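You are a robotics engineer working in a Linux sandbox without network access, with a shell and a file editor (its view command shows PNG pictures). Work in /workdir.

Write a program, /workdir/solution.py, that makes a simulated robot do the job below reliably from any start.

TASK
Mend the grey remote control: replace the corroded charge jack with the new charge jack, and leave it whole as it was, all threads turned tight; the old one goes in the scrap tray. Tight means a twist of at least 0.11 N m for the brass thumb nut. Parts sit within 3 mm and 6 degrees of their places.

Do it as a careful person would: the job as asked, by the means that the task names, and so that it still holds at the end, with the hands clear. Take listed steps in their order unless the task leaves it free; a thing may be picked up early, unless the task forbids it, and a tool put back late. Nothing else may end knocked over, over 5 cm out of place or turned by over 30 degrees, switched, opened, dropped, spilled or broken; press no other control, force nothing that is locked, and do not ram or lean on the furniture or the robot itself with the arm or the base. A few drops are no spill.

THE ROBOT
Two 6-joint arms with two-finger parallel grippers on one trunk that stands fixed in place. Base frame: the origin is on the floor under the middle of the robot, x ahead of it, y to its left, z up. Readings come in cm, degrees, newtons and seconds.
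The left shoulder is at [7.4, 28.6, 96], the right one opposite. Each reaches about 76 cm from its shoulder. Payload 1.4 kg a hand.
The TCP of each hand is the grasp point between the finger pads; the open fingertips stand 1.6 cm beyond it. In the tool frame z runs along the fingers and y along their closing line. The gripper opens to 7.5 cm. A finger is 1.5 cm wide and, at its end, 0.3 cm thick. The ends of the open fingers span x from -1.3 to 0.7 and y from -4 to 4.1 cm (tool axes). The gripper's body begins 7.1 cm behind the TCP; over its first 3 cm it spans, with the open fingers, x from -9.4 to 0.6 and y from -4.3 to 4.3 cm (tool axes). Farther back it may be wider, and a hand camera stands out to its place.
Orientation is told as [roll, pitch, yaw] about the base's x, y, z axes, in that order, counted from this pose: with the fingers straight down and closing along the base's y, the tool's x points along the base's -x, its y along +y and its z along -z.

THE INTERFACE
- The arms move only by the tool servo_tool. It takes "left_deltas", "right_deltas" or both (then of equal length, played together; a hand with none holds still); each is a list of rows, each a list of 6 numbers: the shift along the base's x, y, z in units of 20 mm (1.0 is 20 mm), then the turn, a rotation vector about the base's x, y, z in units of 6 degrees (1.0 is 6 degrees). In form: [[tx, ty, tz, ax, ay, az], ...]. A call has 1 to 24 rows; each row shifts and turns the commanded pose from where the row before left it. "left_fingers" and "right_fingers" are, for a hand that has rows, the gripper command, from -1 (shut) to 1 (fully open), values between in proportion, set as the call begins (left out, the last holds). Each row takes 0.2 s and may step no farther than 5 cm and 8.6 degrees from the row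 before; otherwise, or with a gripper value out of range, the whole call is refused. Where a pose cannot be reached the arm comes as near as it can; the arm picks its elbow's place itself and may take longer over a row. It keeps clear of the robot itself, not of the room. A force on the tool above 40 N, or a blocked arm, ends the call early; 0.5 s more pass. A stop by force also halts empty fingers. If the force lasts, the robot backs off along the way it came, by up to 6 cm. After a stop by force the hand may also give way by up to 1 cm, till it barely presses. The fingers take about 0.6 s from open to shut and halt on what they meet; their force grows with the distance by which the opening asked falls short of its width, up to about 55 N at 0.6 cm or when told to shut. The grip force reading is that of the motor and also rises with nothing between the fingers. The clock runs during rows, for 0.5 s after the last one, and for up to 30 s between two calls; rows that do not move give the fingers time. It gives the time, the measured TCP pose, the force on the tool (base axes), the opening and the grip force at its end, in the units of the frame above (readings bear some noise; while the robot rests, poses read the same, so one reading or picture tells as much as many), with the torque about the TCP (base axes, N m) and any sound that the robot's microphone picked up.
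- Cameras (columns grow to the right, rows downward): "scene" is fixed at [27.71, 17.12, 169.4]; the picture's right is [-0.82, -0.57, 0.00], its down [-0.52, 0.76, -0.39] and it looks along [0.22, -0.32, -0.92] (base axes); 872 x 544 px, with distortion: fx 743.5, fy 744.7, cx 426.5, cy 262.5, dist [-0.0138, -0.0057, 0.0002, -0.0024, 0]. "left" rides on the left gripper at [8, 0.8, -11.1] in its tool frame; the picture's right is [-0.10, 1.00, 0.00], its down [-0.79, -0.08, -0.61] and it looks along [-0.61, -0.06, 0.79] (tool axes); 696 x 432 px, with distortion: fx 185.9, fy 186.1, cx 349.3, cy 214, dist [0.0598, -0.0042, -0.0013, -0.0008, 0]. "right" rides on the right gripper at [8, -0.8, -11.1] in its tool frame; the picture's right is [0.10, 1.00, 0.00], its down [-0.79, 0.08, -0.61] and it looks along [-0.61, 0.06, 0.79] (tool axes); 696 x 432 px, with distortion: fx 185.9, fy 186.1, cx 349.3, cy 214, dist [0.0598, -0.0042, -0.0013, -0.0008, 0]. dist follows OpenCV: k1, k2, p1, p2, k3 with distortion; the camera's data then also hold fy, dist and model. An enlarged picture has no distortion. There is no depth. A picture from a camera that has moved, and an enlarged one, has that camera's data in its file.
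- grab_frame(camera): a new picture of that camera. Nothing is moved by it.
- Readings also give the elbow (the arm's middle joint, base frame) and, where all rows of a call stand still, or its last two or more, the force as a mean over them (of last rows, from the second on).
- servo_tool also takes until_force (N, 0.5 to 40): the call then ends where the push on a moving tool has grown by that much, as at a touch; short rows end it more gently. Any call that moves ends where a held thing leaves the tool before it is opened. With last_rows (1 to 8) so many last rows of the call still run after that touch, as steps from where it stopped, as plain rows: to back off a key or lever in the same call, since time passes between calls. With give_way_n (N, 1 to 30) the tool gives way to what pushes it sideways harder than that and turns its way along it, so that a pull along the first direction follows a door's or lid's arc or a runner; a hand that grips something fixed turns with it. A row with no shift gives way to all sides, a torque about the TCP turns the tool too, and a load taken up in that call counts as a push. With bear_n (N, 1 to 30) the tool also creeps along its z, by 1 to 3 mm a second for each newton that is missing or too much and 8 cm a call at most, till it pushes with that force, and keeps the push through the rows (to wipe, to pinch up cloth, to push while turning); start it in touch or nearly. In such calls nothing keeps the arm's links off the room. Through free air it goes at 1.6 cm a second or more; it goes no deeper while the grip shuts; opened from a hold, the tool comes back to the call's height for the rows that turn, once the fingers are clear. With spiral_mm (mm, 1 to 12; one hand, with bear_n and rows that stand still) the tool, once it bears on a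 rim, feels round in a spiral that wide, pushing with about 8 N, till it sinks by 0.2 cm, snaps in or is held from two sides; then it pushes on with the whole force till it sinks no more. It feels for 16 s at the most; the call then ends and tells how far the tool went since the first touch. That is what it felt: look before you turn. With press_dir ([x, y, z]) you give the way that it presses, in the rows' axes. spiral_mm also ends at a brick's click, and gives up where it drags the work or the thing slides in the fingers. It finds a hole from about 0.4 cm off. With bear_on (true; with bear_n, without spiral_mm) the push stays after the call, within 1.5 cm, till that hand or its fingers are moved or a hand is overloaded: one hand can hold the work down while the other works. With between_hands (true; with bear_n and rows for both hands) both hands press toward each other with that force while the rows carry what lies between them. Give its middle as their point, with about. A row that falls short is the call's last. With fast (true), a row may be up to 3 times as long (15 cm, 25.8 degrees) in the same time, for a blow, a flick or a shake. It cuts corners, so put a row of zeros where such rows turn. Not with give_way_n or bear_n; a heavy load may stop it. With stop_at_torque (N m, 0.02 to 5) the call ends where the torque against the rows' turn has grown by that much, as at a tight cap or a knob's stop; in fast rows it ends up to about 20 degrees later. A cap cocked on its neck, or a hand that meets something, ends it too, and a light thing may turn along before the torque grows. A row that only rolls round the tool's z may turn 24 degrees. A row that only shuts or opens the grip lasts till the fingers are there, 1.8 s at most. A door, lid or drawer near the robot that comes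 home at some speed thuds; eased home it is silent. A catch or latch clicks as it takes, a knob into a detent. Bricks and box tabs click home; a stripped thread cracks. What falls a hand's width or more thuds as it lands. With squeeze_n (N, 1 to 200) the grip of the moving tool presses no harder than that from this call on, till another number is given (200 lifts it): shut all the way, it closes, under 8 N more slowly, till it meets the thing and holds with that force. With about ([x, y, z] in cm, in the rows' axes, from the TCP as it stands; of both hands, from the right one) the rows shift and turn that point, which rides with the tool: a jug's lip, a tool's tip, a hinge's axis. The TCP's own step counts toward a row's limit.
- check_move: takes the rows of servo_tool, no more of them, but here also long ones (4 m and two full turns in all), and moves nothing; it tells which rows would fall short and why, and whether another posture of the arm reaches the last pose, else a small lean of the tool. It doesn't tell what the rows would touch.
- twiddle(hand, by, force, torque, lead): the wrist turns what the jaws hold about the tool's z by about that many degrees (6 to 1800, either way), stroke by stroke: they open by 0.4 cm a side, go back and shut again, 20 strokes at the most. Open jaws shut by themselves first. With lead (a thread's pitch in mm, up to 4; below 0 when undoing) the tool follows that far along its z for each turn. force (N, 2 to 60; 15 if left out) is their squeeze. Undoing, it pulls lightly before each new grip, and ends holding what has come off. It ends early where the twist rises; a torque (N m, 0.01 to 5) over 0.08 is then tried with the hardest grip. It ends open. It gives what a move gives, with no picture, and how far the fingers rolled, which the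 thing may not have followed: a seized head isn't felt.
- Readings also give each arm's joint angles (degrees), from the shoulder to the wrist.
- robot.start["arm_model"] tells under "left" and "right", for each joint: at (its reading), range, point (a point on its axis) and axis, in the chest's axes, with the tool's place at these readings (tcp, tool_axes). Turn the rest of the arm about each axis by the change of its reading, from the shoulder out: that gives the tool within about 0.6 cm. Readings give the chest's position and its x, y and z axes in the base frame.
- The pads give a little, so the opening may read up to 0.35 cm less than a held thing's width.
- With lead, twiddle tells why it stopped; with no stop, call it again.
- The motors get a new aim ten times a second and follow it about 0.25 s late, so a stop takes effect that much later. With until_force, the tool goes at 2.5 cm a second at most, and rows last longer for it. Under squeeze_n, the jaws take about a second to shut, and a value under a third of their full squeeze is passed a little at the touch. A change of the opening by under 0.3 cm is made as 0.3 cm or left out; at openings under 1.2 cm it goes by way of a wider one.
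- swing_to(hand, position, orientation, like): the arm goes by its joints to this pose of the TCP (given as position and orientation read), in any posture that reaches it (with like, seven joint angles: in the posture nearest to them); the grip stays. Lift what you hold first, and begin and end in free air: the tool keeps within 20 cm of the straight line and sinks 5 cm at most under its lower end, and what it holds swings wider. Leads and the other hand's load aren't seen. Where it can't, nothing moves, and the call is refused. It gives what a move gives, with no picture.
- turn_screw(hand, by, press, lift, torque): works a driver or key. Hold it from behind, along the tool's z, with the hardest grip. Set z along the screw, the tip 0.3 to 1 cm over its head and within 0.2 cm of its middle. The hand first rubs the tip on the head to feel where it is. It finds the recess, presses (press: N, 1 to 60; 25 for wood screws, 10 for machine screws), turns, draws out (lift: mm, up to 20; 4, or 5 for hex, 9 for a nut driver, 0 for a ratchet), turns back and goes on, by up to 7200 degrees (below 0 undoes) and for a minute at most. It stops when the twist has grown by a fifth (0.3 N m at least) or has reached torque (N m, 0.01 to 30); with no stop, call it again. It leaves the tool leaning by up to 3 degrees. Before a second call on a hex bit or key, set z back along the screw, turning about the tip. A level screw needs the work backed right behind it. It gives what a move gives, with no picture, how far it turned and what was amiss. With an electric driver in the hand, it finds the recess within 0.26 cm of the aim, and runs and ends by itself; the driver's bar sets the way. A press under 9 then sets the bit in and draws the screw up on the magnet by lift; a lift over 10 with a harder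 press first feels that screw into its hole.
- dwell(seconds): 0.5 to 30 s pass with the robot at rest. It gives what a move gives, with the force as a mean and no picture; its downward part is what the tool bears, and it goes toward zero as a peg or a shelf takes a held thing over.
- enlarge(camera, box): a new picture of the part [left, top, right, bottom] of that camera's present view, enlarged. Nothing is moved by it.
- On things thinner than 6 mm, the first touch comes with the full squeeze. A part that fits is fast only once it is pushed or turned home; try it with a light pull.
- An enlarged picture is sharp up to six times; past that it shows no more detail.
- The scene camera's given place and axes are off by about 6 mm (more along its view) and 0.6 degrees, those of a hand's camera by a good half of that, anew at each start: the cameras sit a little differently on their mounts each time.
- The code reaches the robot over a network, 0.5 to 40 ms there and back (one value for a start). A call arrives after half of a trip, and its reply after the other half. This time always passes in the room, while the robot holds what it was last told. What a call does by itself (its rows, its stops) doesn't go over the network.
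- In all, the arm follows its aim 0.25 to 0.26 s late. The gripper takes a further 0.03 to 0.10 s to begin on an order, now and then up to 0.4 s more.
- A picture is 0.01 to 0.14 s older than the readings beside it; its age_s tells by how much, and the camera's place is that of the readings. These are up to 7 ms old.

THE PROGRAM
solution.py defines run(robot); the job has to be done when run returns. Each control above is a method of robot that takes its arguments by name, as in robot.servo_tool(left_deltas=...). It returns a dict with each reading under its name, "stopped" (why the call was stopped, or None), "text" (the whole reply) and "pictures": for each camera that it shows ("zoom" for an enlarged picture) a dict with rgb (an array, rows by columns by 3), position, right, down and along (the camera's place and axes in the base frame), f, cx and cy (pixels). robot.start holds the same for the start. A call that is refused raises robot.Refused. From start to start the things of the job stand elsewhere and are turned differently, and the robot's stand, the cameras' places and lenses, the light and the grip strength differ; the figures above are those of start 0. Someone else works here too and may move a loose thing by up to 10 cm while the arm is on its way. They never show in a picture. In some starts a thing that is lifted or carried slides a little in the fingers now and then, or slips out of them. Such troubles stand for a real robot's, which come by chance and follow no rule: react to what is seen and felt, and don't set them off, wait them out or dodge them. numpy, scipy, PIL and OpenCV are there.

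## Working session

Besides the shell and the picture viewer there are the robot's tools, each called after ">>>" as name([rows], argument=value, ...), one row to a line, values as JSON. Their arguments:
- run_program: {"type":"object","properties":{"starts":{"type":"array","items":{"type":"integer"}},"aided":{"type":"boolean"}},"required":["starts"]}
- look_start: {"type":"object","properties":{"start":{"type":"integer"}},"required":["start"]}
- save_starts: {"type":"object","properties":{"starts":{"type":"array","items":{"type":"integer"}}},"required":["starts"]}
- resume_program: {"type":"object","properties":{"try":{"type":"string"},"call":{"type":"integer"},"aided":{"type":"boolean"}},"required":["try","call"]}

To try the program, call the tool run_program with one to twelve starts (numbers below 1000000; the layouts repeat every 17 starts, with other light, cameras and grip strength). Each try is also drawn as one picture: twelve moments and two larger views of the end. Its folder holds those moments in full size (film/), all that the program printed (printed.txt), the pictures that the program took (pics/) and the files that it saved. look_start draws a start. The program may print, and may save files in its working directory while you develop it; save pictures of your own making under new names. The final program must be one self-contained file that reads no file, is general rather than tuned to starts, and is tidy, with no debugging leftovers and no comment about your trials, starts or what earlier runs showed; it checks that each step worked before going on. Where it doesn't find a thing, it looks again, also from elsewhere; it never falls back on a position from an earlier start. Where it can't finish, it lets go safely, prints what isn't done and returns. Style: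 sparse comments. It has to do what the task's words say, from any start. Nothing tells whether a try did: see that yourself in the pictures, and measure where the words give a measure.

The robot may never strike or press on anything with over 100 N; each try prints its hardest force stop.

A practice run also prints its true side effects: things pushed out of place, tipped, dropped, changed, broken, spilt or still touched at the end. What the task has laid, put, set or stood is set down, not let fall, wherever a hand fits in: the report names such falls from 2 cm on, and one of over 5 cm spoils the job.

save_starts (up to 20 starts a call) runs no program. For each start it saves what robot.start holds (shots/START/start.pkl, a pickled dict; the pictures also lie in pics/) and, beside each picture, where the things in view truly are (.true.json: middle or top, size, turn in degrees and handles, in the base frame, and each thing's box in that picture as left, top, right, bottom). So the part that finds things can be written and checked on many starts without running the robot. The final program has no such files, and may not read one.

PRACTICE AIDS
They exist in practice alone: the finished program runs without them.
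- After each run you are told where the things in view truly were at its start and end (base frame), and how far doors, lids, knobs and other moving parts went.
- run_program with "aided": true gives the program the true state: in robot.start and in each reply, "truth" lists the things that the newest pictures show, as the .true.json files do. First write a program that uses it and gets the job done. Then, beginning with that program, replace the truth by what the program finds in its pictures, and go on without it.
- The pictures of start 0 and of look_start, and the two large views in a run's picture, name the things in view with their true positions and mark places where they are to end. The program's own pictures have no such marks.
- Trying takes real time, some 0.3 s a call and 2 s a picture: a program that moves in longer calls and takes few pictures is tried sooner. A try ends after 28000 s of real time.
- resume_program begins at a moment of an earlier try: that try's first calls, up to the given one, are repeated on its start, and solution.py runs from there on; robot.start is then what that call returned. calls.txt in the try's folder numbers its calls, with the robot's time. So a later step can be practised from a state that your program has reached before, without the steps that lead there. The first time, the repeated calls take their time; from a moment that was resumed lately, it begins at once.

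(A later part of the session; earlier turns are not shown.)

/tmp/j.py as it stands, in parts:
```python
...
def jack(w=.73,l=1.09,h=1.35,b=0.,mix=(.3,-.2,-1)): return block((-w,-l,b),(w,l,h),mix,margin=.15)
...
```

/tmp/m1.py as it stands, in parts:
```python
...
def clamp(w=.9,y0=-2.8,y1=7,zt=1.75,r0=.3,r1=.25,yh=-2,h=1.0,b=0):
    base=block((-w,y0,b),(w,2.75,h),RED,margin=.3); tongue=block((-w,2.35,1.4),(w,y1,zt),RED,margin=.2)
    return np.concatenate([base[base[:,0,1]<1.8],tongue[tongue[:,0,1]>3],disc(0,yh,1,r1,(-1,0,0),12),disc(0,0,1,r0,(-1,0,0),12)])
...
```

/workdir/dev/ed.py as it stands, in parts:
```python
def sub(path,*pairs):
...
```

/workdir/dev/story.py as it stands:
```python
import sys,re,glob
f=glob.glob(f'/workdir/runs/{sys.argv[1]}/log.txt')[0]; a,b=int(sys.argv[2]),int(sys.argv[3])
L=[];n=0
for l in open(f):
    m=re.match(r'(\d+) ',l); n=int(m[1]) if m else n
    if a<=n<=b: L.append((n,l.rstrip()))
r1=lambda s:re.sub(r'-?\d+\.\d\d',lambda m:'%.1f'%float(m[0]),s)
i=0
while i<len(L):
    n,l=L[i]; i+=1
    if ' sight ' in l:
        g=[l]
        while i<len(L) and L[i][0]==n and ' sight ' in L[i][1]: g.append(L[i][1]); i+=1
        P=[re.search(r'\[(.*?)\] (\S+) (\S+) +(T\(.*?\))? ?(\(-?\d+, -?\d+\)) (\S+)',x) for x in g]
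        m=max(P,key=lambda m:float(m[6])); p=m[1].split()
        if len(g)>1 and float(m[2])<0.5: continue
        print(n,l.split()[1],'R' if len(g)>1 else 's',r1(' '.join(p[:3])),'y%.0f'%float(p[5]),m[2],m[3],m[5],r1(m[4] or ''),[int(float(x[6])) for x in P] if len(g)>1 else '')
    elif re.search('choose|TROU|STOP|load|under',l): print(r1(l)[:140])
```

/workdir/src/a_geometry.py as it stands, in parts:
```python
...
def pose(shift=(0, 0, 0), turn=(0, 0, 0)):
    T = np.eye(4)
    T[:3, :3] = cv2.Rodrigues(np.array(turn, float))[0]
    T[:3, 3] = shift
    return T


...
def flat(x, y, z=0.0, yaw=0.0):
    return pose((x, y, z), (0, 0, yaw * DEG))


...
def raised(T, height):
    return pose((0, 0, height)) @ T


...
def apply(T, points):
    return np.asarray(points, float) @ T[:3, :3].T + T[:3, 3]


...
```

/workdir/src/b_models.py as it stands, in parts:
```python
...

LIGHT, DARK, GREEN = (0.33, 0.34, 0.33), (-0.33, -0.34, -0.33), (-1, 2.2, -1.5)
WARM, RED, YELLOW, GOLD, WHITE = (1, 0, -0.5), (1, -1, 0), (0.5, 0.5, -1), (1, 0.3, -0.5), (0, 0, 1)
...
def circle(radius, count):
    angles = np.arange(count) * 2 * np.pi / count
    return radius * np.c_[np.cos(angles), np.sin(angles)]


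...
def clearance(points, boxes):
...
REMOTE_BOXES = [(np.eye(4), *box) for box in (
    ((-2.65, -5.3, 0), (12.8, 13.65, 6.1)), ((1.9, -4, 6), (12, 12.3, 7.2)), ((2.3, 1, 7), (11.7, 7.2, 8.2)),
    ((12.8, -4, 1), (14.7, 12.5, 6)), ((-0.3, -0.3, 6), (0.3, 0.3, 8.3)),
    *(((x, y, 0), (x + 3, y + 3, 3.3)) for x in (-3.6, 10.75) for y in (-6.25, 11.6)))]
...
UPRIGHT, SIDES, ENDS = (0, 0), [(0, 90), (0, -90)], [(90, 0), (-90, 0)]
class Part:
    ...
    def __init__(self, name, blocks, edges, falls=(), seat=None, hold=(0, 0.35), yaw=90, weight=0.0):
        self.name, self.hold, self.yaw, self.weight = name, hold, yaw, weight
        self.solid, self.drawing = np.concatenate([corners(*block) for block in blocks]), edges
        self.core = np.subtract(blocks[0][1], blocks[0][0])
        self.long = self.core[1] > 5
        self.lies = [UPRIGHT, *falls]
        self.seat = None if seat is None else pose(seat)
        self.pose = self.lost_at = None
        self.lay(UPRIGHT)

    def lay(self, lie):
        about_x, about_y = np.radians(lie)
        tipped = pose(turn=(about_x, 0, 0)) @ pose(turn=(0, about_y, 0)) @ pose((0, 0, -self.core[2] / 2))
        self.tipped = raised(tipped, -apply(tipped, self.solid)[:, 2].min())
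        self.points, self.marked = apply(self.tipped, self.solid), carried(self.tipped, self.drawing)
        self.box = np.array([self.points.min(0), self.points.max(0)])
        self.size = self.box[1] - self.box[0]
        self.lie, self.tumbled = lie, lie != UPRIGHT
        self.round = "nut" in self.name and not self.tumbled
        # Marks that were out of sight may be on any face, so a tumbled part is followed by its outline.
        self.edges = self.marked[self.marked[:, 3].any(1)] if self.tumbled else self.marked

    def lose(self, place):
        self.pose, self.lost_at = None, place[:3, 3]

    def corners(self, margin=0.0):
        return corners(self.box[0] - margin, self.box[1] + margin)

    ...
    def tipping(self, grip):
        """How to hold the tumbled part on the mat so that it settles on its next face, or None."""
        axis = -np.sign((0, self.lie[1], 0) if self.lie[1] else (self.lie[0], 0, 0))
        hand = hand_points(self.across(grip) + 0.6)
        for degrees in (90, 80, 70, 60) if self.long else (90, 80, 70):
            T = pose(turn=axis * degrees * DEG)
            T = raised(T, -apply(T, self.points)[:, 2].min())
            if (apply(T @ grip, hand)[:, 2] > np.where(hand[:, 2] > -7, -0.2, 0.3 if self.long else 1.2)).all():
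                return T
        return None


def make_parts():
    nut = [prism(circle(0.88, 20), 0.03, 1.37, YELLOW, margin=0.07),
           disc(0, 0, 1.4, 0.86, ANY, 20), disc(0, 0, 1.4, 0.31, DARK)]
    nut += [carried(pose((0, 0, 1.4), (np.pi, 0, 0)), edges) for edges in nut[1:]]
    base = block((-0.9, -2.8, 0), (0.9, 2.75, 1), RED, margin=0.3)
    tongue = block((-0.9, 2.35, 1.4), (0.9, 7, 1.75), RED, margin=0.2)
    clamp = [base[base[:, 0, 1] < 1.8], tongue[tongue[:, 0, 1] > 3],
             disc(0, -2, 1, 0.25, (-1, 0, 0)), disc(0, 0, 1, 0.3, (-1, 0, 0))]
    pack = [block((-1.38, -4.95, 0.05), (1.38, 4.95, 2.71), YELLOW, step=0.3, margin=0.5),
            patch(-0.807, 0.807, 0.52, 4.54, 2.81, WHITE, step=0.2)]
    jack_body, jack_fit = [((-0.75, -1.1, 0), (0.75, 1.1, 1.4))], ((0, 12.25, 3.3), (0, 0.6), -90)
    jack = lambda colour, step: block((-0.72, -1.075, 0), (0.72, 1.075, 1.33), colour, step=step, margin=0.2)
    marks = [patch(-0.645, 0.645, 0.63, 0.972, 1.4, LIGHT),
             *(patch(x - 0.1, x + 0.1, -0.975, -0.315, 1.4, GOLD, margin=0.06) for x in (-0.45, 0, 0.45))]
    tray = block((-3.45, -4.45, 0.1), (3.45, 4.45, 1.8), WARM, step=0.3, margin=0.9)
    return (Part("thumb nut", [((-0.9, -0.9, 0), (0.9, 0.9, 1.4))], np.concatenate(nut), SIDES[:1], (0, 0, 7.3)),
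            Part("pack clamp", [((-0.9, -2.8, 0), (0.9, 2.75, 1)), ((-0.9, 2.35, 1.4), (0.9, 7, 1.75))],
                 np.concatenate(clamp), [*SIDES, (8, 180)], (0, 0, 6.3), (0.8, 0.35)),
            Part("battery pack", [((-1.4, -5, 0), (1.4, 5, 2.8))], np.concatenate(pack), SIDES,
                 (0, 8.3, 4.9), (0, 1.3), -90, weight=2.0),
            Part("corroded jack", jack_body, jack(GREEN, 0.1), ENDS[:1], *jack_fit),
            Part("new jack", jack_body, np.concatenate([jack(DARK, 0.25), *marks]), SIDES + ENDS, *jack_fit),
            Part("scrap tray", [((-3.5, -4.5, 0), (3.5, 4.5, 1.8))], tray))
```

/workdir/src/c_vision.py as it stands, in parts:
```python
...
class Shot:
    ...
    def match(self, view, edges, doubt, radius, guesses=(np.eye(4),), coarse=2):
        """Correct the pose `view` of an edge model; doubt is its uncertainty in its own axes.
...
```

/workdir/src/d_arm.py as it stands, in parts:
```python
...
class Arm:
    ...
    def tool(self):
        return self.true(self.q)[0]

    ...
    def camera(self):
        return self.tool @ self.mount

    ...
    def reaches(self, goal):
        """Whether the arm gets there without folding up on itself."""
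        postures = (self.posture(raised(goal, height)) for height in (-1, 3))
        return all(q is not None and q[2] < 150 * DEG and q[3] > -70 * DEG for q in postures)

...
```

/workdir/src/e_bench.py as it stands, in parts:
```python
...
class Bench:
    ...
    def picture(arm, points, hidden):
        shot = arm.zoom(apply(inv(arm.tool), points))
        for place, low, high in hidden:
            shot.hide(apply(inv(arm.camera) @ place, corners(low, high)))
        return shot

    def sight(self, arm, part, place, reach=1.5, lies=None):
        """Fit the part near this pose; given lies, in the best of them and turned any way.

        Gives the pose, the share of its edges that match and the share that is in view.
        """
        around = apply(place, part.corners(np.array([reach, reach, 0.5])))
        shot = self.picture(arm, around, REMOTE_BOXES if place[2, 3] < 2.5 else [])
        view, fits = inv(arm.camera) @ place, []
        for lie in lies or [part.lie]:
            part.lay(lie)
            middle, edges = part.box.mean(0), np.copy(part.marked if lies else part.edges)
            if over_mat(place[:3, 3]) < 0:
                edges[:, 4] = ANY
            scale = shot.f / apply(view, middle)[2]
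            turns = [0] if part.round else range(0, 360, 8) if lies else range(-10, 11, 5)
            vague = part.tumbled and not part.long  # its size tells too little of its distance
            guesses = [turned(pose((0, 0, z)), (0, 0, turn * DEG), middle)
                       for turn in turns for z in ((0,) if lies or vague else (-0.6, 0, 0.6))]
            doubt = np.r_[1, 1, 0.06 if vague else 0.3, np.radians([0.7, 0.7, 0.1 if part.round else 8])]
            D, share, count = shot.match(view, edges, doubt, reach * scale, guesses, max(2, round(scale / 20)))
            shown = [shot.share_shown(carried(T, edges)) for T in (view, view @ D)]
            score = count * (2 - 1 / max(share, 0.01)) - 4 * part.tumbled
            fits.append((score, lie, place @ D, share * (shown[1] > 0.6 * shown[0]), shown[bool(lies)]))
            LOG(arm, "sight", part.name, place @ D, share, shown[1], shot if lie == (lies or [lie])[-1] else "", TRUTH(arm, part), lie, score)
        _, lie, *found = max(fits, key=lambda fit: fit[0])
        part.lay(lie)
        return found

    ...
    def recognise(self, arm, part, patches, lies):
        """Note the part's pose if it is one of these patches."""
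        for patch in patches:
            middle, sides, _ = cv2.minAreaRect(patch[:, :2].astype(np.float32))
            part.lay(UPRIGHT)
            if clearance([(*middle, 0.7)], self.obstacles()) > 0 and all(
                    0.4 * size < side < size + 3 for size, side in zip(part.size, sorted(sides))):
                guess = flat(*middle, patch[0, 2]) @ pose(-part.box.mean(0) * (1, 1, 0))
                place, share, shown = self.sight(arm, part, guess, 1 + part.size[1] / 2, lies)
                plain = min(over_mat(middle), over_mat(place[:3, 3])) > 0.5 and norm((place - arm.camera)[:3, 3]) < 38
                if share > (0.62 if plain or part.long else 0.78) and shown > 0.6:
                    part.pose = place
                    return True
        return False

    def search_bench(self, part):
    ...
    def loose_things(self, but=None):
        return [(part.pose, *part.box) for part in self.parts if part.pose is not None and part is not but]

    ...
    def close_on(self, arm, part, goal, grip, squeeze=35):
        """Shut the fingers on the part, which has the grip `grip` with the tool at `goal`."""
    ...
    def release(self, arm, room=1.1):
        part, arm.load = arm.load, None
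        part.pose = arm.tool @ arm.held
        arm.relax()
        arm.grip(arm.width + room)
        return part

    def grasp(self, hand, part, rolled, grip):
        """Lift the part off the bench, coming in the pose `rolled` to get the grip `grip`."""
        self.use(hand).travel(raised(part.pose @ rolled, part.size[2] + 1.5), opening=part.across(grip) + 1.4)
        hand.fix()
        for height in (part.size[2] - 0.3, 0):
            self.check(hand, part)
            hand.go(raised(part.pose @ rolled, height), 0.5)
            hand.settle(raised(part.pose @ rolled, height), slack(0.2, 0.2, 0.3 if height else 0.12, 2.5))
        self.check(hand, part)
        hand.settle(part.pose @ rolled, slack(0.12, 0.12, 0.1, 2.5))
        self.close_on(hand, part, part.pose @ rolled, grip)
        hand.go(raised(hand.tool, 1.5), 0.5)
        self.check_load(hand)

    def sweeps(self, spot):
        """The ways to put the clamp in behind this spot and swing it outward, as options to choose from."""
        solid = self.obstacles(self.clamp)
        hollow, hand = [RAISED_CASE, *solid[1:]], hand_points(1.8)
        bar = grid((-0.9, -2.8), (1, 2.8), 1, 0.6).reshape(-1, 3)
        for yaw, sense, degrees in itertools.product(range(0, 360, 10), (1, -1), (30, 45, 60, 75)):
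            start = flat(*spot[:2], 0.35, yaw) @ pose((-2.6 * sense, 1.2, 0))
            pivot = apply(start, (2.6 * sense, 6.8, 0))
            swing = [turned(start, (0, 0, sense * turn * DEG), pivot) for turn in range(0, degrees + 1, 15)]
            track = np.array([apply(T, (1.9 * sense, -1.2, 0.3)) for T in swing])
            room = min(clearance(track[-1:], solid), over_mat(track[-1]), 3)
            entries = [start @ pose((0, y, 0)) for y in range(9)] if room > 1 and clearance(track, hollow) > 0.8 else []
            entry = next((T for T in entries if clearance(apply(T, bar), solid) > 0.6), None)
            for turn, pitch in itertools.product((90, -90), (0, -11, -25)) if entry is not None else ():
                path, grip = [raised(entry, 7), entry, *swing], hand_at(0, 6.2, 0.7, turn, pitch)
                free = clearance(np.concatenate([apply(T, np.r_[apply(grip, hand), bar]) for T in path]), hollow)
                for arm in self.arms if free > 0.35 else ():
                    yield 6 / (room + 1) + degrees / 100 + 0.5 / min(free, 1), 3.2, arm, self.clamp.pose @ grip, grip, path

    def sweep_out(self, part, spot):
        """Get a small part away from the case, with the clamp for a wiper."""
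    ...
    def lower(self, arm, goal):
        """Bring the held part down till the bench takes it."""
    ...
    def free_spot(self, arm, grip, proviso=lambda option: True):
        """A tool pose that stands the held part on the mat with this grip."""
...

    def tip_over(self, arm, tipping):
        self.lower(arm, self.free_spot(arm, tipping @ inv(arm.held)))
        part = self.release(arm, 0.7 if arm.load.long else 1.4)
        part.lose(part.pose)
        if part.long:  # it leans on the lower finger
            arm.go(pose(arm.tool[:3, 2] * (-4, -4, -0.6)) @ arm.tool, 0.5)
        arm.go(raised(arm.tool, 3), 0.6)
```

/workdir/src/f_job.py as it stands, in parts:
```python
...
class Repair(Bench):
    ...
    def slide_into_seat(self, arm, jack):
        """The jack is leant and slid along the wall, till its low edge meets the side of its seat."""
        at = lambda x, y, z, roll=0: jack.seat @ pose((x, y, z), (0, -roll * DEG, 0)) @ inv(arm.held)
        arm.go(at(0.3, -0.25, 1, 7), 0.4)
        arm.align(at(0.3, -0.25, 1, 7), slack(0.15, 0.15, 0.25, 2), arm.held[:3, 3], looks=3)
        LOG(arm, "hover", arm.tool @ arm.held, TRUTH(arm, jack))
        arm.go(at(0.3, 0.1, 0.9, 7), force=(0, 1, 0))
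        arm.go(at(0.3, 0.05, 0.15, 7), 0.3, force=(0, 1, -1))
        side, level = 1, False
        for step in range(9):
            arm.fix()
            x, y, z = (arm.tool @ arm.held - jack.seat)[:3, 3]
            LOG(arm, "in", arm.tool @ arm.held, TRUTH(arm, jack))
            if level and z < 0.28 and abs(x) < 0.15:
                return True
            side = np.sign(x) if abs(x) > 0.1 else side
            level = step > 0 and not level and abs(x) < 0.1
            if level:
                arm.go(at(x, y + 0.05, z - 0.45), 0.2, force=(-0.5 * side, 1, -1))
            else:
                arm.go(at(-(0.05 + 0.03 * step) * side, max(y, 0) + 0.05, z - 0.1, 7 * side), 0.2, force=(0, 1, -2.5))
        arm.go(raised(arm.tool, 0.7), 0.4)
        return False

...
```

```bash
cd /workdir && awk '$1>=345 && $1<=470' runs/064_start37/log.txt | grep "load\|hover\| in \|grip\|sight" | sed 's/new jack//' | cut -c1-140 | awk 'NR<22 || NR>38' | head -42
```

```text
346 l grip 2.50 0.10 pop
348 l sight  [-7.06 8.91 0.25 -0.34 -0.54 -61.09] 0.70 1.00 T(-6.90 9.27 0.00 y-61 t0) (0, 0) 30.00
354 l sight  [-6.65 9.34 0.30 -0.59 -0.26 -60.65] 0.79 0.89 T(-6.90 9.27 0.00 y-61 t0) (0, 0) 40.00
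356 l sight  [-6.54 9.37 0.39 -0.79 -0.22 -60.79] 0.88 0.55 T(-6.90 9.27 0.00 y-61 t0) (0, 0) 32.00
358 l sight  [-6.48 9.40 0.42 -0.86 -0.26 -60.94] 0.96 0.36 T(-6.90 9.27 0.00 y-61 t0) (0, 0) 25.00
360 l grip 1.40 32.80 pop
362 l load [-0.04 0.03 0.04 0.04 0.75 -0.04] 0.84 51 [-6.60 9.40 1.84 -0.15 -0.06 -60.94] T(-6.90 9.37 1.50 y-61 t0)
367 l load [-0.18 -0.01 0.23 -0.08 -1.13 0.06] 0.90 55 [0.24 11.45 6.83 -1.10 -0.28 -0.17] T(0.10 11.37 6.70 y-0 t0)
371 l hover [0.40 12.12 4.41 -0.23 -6.92 0.07] T(0.20 11.87 4.20 y1 t7)
374 l in [0.17 12.45 3.86 0.46 -6.84 0.19] T(0.00 12.27 3.60 y1 t9)
376 l in [0.17 12.42 3.86 0.01 -7.42 0.11] T(0.10 12.17 3.60 y-0 t9)
378 l in [0.10 12.42 3.85 0.02 -7.38 0.13] T(0.00 12.17 3.60 y-0 t8)
380 l in [-0.01 12.44 3.71 0.06 -0.01 -0.24] T(0.00 12.17 3.50 y-0 t1)
382 l in [0.08 12.41 3.85 -0.36 -7.35 0.14] T(0.00 12.27 3.60 y-0 t8)
384 l in [0.00 12.43 3.67 0.29 0.14 0.07] T(0.00 12.27 3.50 y-0 t1)
386 l in [0.08 12.40 3.83 -0.25 -7.61 -0.21] T(0.00 12.17 3.60 y-0 t8)
388 l in [0.02 12.44 3.68 0.20 0.06 -0.24] T(0.00 12.17 3.50 y-0 t1)
390 l in [0.07 12.41 3.85 -0.33 -7.71 0.27] T(0.00 12.17 3.60 y1 t8)
394 l hover [0.36 11.89 4.33 -0.27 -6.97 -0.08] T(0.30 11.67 4.10 y-0 t7)
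397 l in [0.08 12.40 3.67 0.30 -6.54 0.10] T(0.00 12.17 3.40 y1 t7)
399 l in [0.10 12.38 3.71 -0.02 -7.18 -0.26] T(0.00 12.17 3.50 y-0 t7)
448 l load [-0.16 -0.02 0.22 -0.00 -0.20 -0.04] 0.89 54 [-2.03 18.78 2.30 -0.20 0.07 0.01] T(-2.10 18.57 2.40 y-0 t1)
451 l grip 2.50 0.00 
453 l sight  [-1.97 19.12 0.15 -0.23 0.24 -0.15] 0.83 1.00 T(-2.10 18.77 0.00 y-0 t0) (0, 0) 50.00
456 l sight  [-2.00 19.05 0.03 -0.69 0.38 -0.21] 0.83 1.00 T(-2.10 18.77 0.00 y-0 t0) (0, 0) 50.00
458 l sight  [-2.01 18.91 -0.14 -1.14 0.32 -0.30] 0.83 1.00 T(-2.10 18.77 0.00 y-0 t0) (0, 0) 50.00
462 l sight  [-2.00 18.83 -0.21 -1.52 0.12 -0.09] 0.95 1.00 T(-2.10 18.77 0.00 y-0 t0) (0, 0) 68.00
465 l grip 1.40 31.40 
467 l load [-0.04 -0.00 0.02 -0.03 -1.07 -0.08] 0.97 59 [-2.14 18.85 1.24 -2.39 0.58 -0.20] T(-2.20 18.87 1.40 y-0 t0)
```

```bash
cd /workdir && cat > /tmp/in.py <<'E'
import glob,re,numpy as np
for f in sorted(glob.glob('/workdir/runs/0[46][2-9]*/log.txt')):
    o=[]
    for l in open(f):
        m=re.match(r'(\d+) l in \[(.*?)\] T\((\S+) (\S+) (\S+) y(\S+) t(\d+)\)',l)
        if m:
            e=np.array(m[2].split(),float)
            if abs(e[4])<3: o.append('%.2f,%.2f/%s'%(e[0],e[2]-3.3,m[5][:3]))
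    if o: print(f.split('/')[3][:3],f.split('/')[3][9:],*o[:8],end=' | ')
E
python /tmp/in.py; python dev/story.py 064_start48 480 541 | cut -c1-120 | tail -3;  awk '$1>=520 && $1<=541' runs/064_start48/log.txt | grep " in \|drive\|grip" | cut -c1-120 | tail -12
```

```text
045 7 0.03,0.15/3.4 0.05,0.16/3.5 0.03,0.14/3.4 0.02,0.14/3.4 0.02,0.14/3.4 0.02,0.14/3.4 0.03,0.12/3.4 0.03,0.12/3.4 | 046 1 0.02,0.12/3.4 | 046 13 0.03,0.16/3.4 | 046 14 0.03,0.12/3.4 | 046 16 0.01,0.05/3.5 | 046 21 0.01,0.06/3.4 | 046 24 0.02,0.06/3.4 | 046 25 0.03,0.06/3.5 | 046 3 0.04,0.11/3.4 | 049 18 0.02,0.17/3.4 | 049 2 0.02,0.14/3.4 | 049 20 0.02,0.03/3.5 | 049 27 0.03,0.19/3.6 | 049 28 0.01,0.05/3.5 | 062 9 0.04,0.15/3.4 | 063 5 0.02,0.27/3.5 | 064 35 0.02,0.12/3.4 | 064 37 -0.01,0.41/3.5 0.00,0.37/3.5 0.02,0.38/3.5 0.03,0.37/3.5 0.02,0.36/3.4 0.04,0.37/3.5 0.03,0.39/3.4 0.04,0.37/3.4 | 064 39 0.04,0.15/3.4 | 064 40 0.04,0.11/3.4 | 064 43 0.00,0.24/3.4 | 064 48 0.01,0.11/3.9 | 064 49 0.04,0.15/3.4 | 509 l load [-0.2 -0.0 0.2 -0.0 -0.7 0.1] 0.8 50 [-7.4 8.6 0.8 -1.0 -0.5 -45.4] T(-7.4 8.8 1.7 y-45 t0)
514 l load [0.0 -0.0 -0.0 -0.1 1.1 0.1] 0.9 54 [0.3 11.9 7.2 0.4 -0.5 0.4] T(0.4 11.9 7.7 y1 t2)
540 l choose 0.0 3.2 [0.9 24.1 2.7 0.2 -10.6 -90.1]
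523 l in [0.14 12.26 3.65 -0.36 -7.25 0.14] T(0.00 12.27 4.10 y1 t6)
525 l in [0.04 12.25 3.54 0.08 -7.35 -0.20] T(-0.20 12.17 4.00 y1 t6)
528 l in [0.01 12.33 3.41 0.45 -0.02 0.04] T(-0.10 12.17 3.90 y1 t2)
529 l grip 1.40 58.20 
531 l drive [-0.07 -0.02 -0.05 0.10 -0.00 -0.10] (0, 0, -6) [-0.10 0.60 1.70] 1.40 
532 l drive [-0.07 0.03 -0.09 0.10 0.10 -0.02] (0, 0, -9) [-0.80 -0.30 3.70] 1.40 
533 l drive [-0.11 0.01 -0.20 0.10 0.19 -0.04] (0, 0, -12) [0.90 -0.30 7.70] 1.40 
534 l drive [-0.11 0.05 -0.27 0.11 0.29 -0.07] (0, 0, -15) [1.70 -0.70 9.80] 1.40 
535 l drive [-0.16 0.01 -0.37 0.21 0.39 -0.09] (0, 0, -18) [1.30 -0.60 13.00] 1.40 
536 l drive [-0.13 0.01 -0.48 0.10 0.29 -0.07] (0, 0, -21) [0.30 0.50 20.40] 1.40 snap
537 l drive [-0.01 0.04 -0.11 0.10 -0.10 0.03] (0, 0, 0) [-2.20 -0.60 1.50] 1.40 snap
539 l grip 2.50 0.10 snap
```

```bash
cd /workdir && python dev/story.py 064_start48 205 400 | cut -c1-120 | head -34
```

```text
214 l choose 2.0 3.0 [1.0 25.4 3.0 -0.0 -27.2 -90.0]
217 l load [-0.1 0.0 0.0 -0.3 -0.3 -0.1] 0.9 100 [1.2 23.9 2.7 -0.4 -0.4 0.3] T(1.3 23.9 2.9 y-0 t1)
222 l s 0.9 23.8 -0.3 y-0 0.98 0.99 (0, 0) T(1.0 23.9 -0.0 y-0 t0) 
255 l STOP stopped in row 4 (right hand): the force on the tool passed its limit at 40 N (the readings are from after th
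261 l choose 0.0 5.1 [10.2 23.8 2.7 -0.0 -10.9 -90.0]
267 l s 10.2 22.9 0.0 y-0 0.78 0.88 (0, 0) T(10.2 23.6 -0.0 y-0 t0) 
270 l load [0.1 0.0 -0.2 -0.0 4.6 0.1] 1.0 38 [9.9 23.2 2.8 4.8 0.7 -0.1] T(9.8 23.0 2.6 y-0 t1)
275 l s 10.2 22.9 0.8 y0 0.85 1.00 (0, 0) T(10.2 22.7 0.4 y1 t0) 
275 l choose 0.4 2.0 [-5.0 21.4 2.4 0.4 -10.9 23.1]
280 l s -4.9 21.3 0.3 y113 0.95 1.00 (0, 0) T(-4.7 21.4 0.0 y113 t0) 
282 l s -4.8 21.4 0.2 y113 0.88 1.00 (0, 0) T(-4.7 21.4 0.0 y113 t0) 
284 l s -4.8 21.3 0.1 y113 0.92 1.00 (0, 0) T(-4.7 21.4 0.0 y113 t0) 
287 l load [-0.2 -0.0 0.2 0.0 -1.2 0.0] 0.9 53 [-5.0 21.5 1.2 -1.4 -0.5 112.7] T(-5.1 21.6 1.2 y113 t1)
297 l R 6.3 14.7 0.0 y-156 0.67 0.68 (0, 90) T(6.3 14.8 -0.1 y-156 t90) [-22, 14, 6, -12, -10]
TROUBLE no hand has room there
304 l R 6.3 14.7 -0.0 y24 0.75 0.71 (0, 90) T(6.3 14.8 -0.1 y-156 t90) [-29, 6, 6, -14, -14]
304 l choose 4.4 0.1 [6.3 15.6 1.9 -18.7 -36.5 -55.0]
308 l s 6.1 14.6 -0.0 y18 0.83 0.43 (0, 90) T(6.3 14.8 -0.1 y-156 t90) 
310 l s 6.3 14.7 -0.0 y29 0.67 0.43 (0, 90) T(6.3 14.8 -0.1 y-156 t90) 
312 l s 6.0 14.7 -0.0 y14 0.67 0.43 (0, 90) T(6.3 14.8 -0.1 y-156 t90) 
315 l load [0.2 0.0 -0.2 0.0 4.1 0.0] 0.6 5 [5.9 14.8 1.2 3.9 14.8 18.3] T(6.2 14.8 1.1 y-161 t74)
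315 l choose 1.5 3.9 [-7.8 21.5 1.8 0.0 -42.0 30.0]
319 l load [0.0 0.0 -0.1 0.1 -2.9 -0.0] 1.0 9 [-7.1 21.9 2.5 -2.8 0.0 119.9] T(-7.2 22.1 2.6 y-60 t89)
324 l s -7.2 22.0 -0.1 y119 1.00 1.00 (0, 90) T(-7.1 22.3 -0.1 y-60 t90) 
324 l choose 0.1 4.9 [-7.7 22.7 1.8 0.1 -38.1 -60.8]
328 l s -7.2 22.3 -0.1 y120 0.96 1.00 (0, 90) T(-7.1 22.3 -0.1 y-60 t90) 
330 l s -7.2 22.1 -0.2 y119 1.00 1.00 (0, 90) T(-7.1 22.3 -0.1 y-60 t90) 
333 l s -7.2 22.3 -0.1 y119 0.93 1.00 (0, 90) T(-7.1 22.3 -0.1 y-60 t90) 
340 l load [-0.1 0.0 0.2 0.1 4.9 -0.1] 0.8 13 [-7.2 22.0 1.2 0.4 -5.0 118.5] T(-7.1 22.3 1.4 y-60 t90)
340 l choose 1.5 3.4 [-6.8 23.3 2.2 0.0 26.3 79.9]
345 l load [-0.0 -0.0 -0.1 0.0 -5.3 -0.0] 0.9 15 [-7.0 22.3 2.9 -0.7 -64.6 -99.3] T(-6.8 23.2 2.5 y81 t155)
355 l R -6.3 22.9 -0.0 y-9 0.57 1.00 (-90, 0) T(-6.8 23.2 -0.4 y81 t180) [-16, -8, -6, -4, 0]
361 l R -6.7 23.1 -0.0 y-99 0.57 1.00 (0, -90) T(-6.8 23.2 -0.1 y81 t180) [-18, -2, 0, -4, -4]
367 l R -6.6 23.2 -0.0 y81 0.71 1.00 (0, 90) T(-6.8 23.2 -0.1 y81 t180) [-30, 8, 6, -10, -10]
```

```bash
cd /workdir && python dev/story.py 064_start48 368 512 | cut -c1-110 | grep -v " R .* 0\.[56]. 1.00" | head -44;  awk '$1>=494 && $1<=513' runs/064_start48/log.txt | grep "travel\|go \|fix" | cut -c1-90
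```

```text
371 l s -6.8 25.1 -0.0 y80 0.43 1.00 (0, 90) T(-6.8 23.2 -0.1 y81 t180) 
TROUBLE the new jack has moved
379 l R -6.6 23.2 -0.0 y81 0.71 1.00 (0, 90) T(-6.8 23.2 -0.1 y81 t180) [-16, 8, 4, -2, -4]
379 l choose 0.0 2.7 [-6.4 24.0 1.9 0.1 -38.0 -99.5]
383 l s -6.6 24.6 -0.0 y80 0.43 1.00 (0, 90) T(-6.8 23.2 -0.1 y81 t180) 
TROUBLE the new jack has moved
403 l R -6.6 23.2 -0.0 y81 0.71 1.00 (0, 90) T(-6.8 23.2 -0.1 y81 t180) [-28, 8, 8, -8, -6]
403 l choose 0.6 3.4 [-6.5 23.9 1.9 -0.2 32.8 81.2]
407 l s -7.1 23.4 -0.0 y80 0.50 1.00 (0, 90) T(-6.8 23.2 -0.1 y81 t180) 
410 l s -7.1 23.5 -0.0 y80 0.65 1.00 (0, 90) T(-6.8 23.2 -0.1 y81 t180) 
414 l s -7.1 23.5 -0.0 y78 0.60 1.00 (0, 90) T(-6.8 23.2 -0.1 y81 t180) 
418 l load [-0.2 -0.0 0.2 0.1 -6.1 -0.2] 0.9 13 [-6.7 23.6 1.4 -1.4 -6.5 79.5] T(-6.7 23.3 1.6 y81 t179)
418 l choose 1.5 3.2 [-6.7 23.4 2.1 0.2 -30.8 -100.2]
423 l load [-0.0 -0.0 0.0 0.1 0.4 -0.2] 1.0 15 [-7.0 22.1 3.0 -0.7 -69.3 -99.3] T(-7.1 21.7 3.0 y-98 t115)
434 l choose 3.0 3.9 [-6.5 21.5 2.5 0.3 -10.8 -119.7]
439 l s -6.8 22.4 -0.0 y-25 0.21 1.00 (-90, 0) T(-7.1 22.0 -0.4 y-97 t90) 
TROUBLE the new jack has moved
465 l R -6.4 22.1 -0.0 y83 0.79 1.00 (0, -90) T(-7.1 22.0 -0.1 y-97 t90) [-16, 10, 12, -12, -12]
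465 r choose 0.6 2.3 [-6.5 21.3 1.9 -0.1 -37.6 82.7]
471 r s -6.9 22.2 0.0 y82 0.75 1.00 (0, -90) T(-7.1 22.0 -0.1 y-97 t90) 
473 r s -6.8 22.1 0.0 y82 0.71 1.00 (0, -90) T(-7.1 22.0 -0.1 y-97 t90) 
478 r s -6.7 22.1 0.1 y84 0.71 1.00 (0, -90) T(-7.1 22.0 -0.1 y-97 t90) 
481 r load [0.0 -0.0 -0.0 -0.1 -0.4 0.1] 1.0 16 [-6.9 21.7 1.2 -0.7 0.5 81.7] T(-7.3 21.7 1.1 y-97 t89)
481 r choose 3.1 1.4 [-8.2 8.9 2.2 -0.0 33.2 140.2]
485 r load [-0.1 -0.0 0.2 -0.0 -2.1 0.0] 0.8 13 [-7.0 7.8 2.9 1.4 68.1 141.4] T(-7.7 8.3 2.5 y-40 t20)
497 l R -7.4 9.2 -0.4 y-45 0.70 1.00 (0, 0) T(-7.7 9.0 0.0 y-44 t0) [30, 0, -6, -8, -8]
497 l choose 0.1 1.0 [-7.3 9.2 1.9 -0.1 -10.8 -135.1]
502 l s -7.2 9.2 -0.4 y-45 0.74 1.00 (0, 0) T(-7.7 9.0 0.0 y-44 t0) 
504 l s -7.5 8.9 -0.8 y-45 0.84 0.97 (0, 0) T(-7.7 9.0 0.0 y-44 t0) 
506 l s -7.5 8.9 -0.7 y-45 0.82 0.89 (0, 0) T(-7.7 9.0 0.0 y-44 t0) 
509 l load [-0.2 -0.0 0.2 -0.0 -0.7 0.1] 0.8 50 [-7.4 8.6 0.8 -1.0 -0.5 -45.4] T(-7.4 8.8 1.7 y-45 t0)
494 l travel [-0.11 -0.05 0.04 -0.06 0.22 0.02] poppop
495 l fix [-0.06 -0.18 -0.05 -0.26 0.20 0.28] 0.89 402
500 l travel [0.14 -0.05 0.20 -0.14 -0.33 0.25] poppop
501 l fix [-0.31 -0.04 -0.24 0.24 -1.49 -0.16] 0.80 191
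503 l go [0.01 -0.05 0.08 -0.09 0.13 0.12] poppop
505 l go [-0.06 -0.04 0.06 0.01 0.07 -0.07] poppop
508 l go [-0.21 0.21 -0.22 0.14 0.13 0.05] poppop
512 l travel [-0.10 -0.12 0.10 -0.02 0.02 -0.44] poppop
513 l fix [0.15 0.00 0.14 0.35 0.68 -0.07] 0.71 232
```

```bash
cd /workdir && python - <<'E'
import sys; sys.path.insert(0,'dev')
from ed import sub
sub('b_models.py','''LIGHT, DARK, GREEN = (0.33, 0.34, 0.33), (-0.33, -0.34, -0.33), (-1, 2.2, -1.5)''',
'''LIGHT, DARK, BLACK, GREEN = (0.33, 0.34, 0.33), (-0.33, -0.34, -0.33), (0.3, -0.15, -0.9), (-1, 2.2, -1.5)''','jack(DARK, 0.25)','jack(BLACK, 0.25)',
'''        self.pose = self.lost_at = None
''','''        self.pose = self.lost_at = None
        self.rolling = np.zeros(3)  # the axis about which it was last tipped
''',
'''        self.lie, self.tumbled = lie, lie != UPRIGHT
''','''        self.lie, self.tumbled = lie, lie != UPRIGHT
        self.righting = -np.sign((0, about_y, 0) if about_y else (about_x, 0, 0))
''','''        axis = -np.sign((0, self.lie[1], 0) if self.lie[1] else (self.lie[0], 0, 0))
''','','turn=axis * degrees * DEG','turn=self.righting * degrees * DEG')
sub('e_bench.py','''        shot = self.picture(arm, around, REMOTE_BOXES if place[2, 3] < 2.5 else [])
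''','''        rays = np.linspace(apply(place, part.corners(-0.2)), arm.camera[:3, 3], 40)
        in_front = [box for box in self.loose_things(part)
                    if clearance(np.concatenate(rays), [box]) < 0 < clearance(rays[0], [box])]
        shot = self.picture(arm, around, REMOTE_BOXES + in_front if place[2, 3] < 2.5 else [])
''',
'''                if share > (0.62 if plain or part.long else 0.78) and shown > 0.6:
                    part.pose = place
''','''                if share > (0.62 if plain or part.long else 0.78) and shown > 0.6:
                    # Bare faces look alike, so a part that is being righted goes on the same way round.
                    mistaken = part is not self.clamp and part.rolling @ place[:3, :3] @ part.righting < -0.8
                    part.pose = place @ flat(0, 0, 0, 180 * mistaken)
''',
'''        self.close_on(hand, part, part.pose @ rolled, grip)
        hand.go(raised(hand.tool, 1.5), 0.5)
''','''        body = apply(part.pose, part.points)
        lift = max([(*step, 1.5) for step in [(0, 0), *circle(1, 4)]],  # clear of the case's lower edge
                   key=lambda step: min(clearance(body + step, REMOTE_BOXES[:1]), 0.6))
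        self.close_on(hand, part, part.pose @ rolled, grip)
        hand.go(pose(lift) @ hand.tool, 0.5)
''',
('''    def tip_over''',None),'''    def tip_over(self, arm, tipping):
        part = arm.load
        drawn_back = lambda tool: pose(tool[:3, 2] * (-4, -4, -0.6) * part.long) @ tool
        self.lower(arm, self.free_spot(arm, tipping @ inv(arm.held), lambda option: arm.reaches(drawn_back(option[3]))))
        self.release(arm, 0.7 if part.long else 1.4)
        part.rolling = part.pose[:3, :3] @ part.righting
        part.lose(part.pose)
        if part.long:  # it leans on the lower finger
            arm.go(drawn_back(arm.tool), 0.5)
        arm.go(raised(arm.tool, 3), 0.6)
''',
'''                for arm in self.arms if free > 0.35 else ():
                    yield 6 / (room + 1) + degrees / 100 + 0.5 / min(free, 1), 3.2, arm, self.clamp.pose @ grip, grip, path
''','''                for arm in self.arms if free > 0.35 else ():
                    cost = 6 / (room + 1) + degrees / 100 + 0.5 / min(free, 1)
                    yield cost, 3.2, arm, self.clamp.pose @ grip, grip, path
''')
sub('f_job.py','z < 0.28 and','z < 0.28 + 0.02 * step and')
E
python dev/build.py; awk 'length>120' solution.py; dev/drv.sh "attempts=6"
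```

```text
1773 lines; longest 120
```

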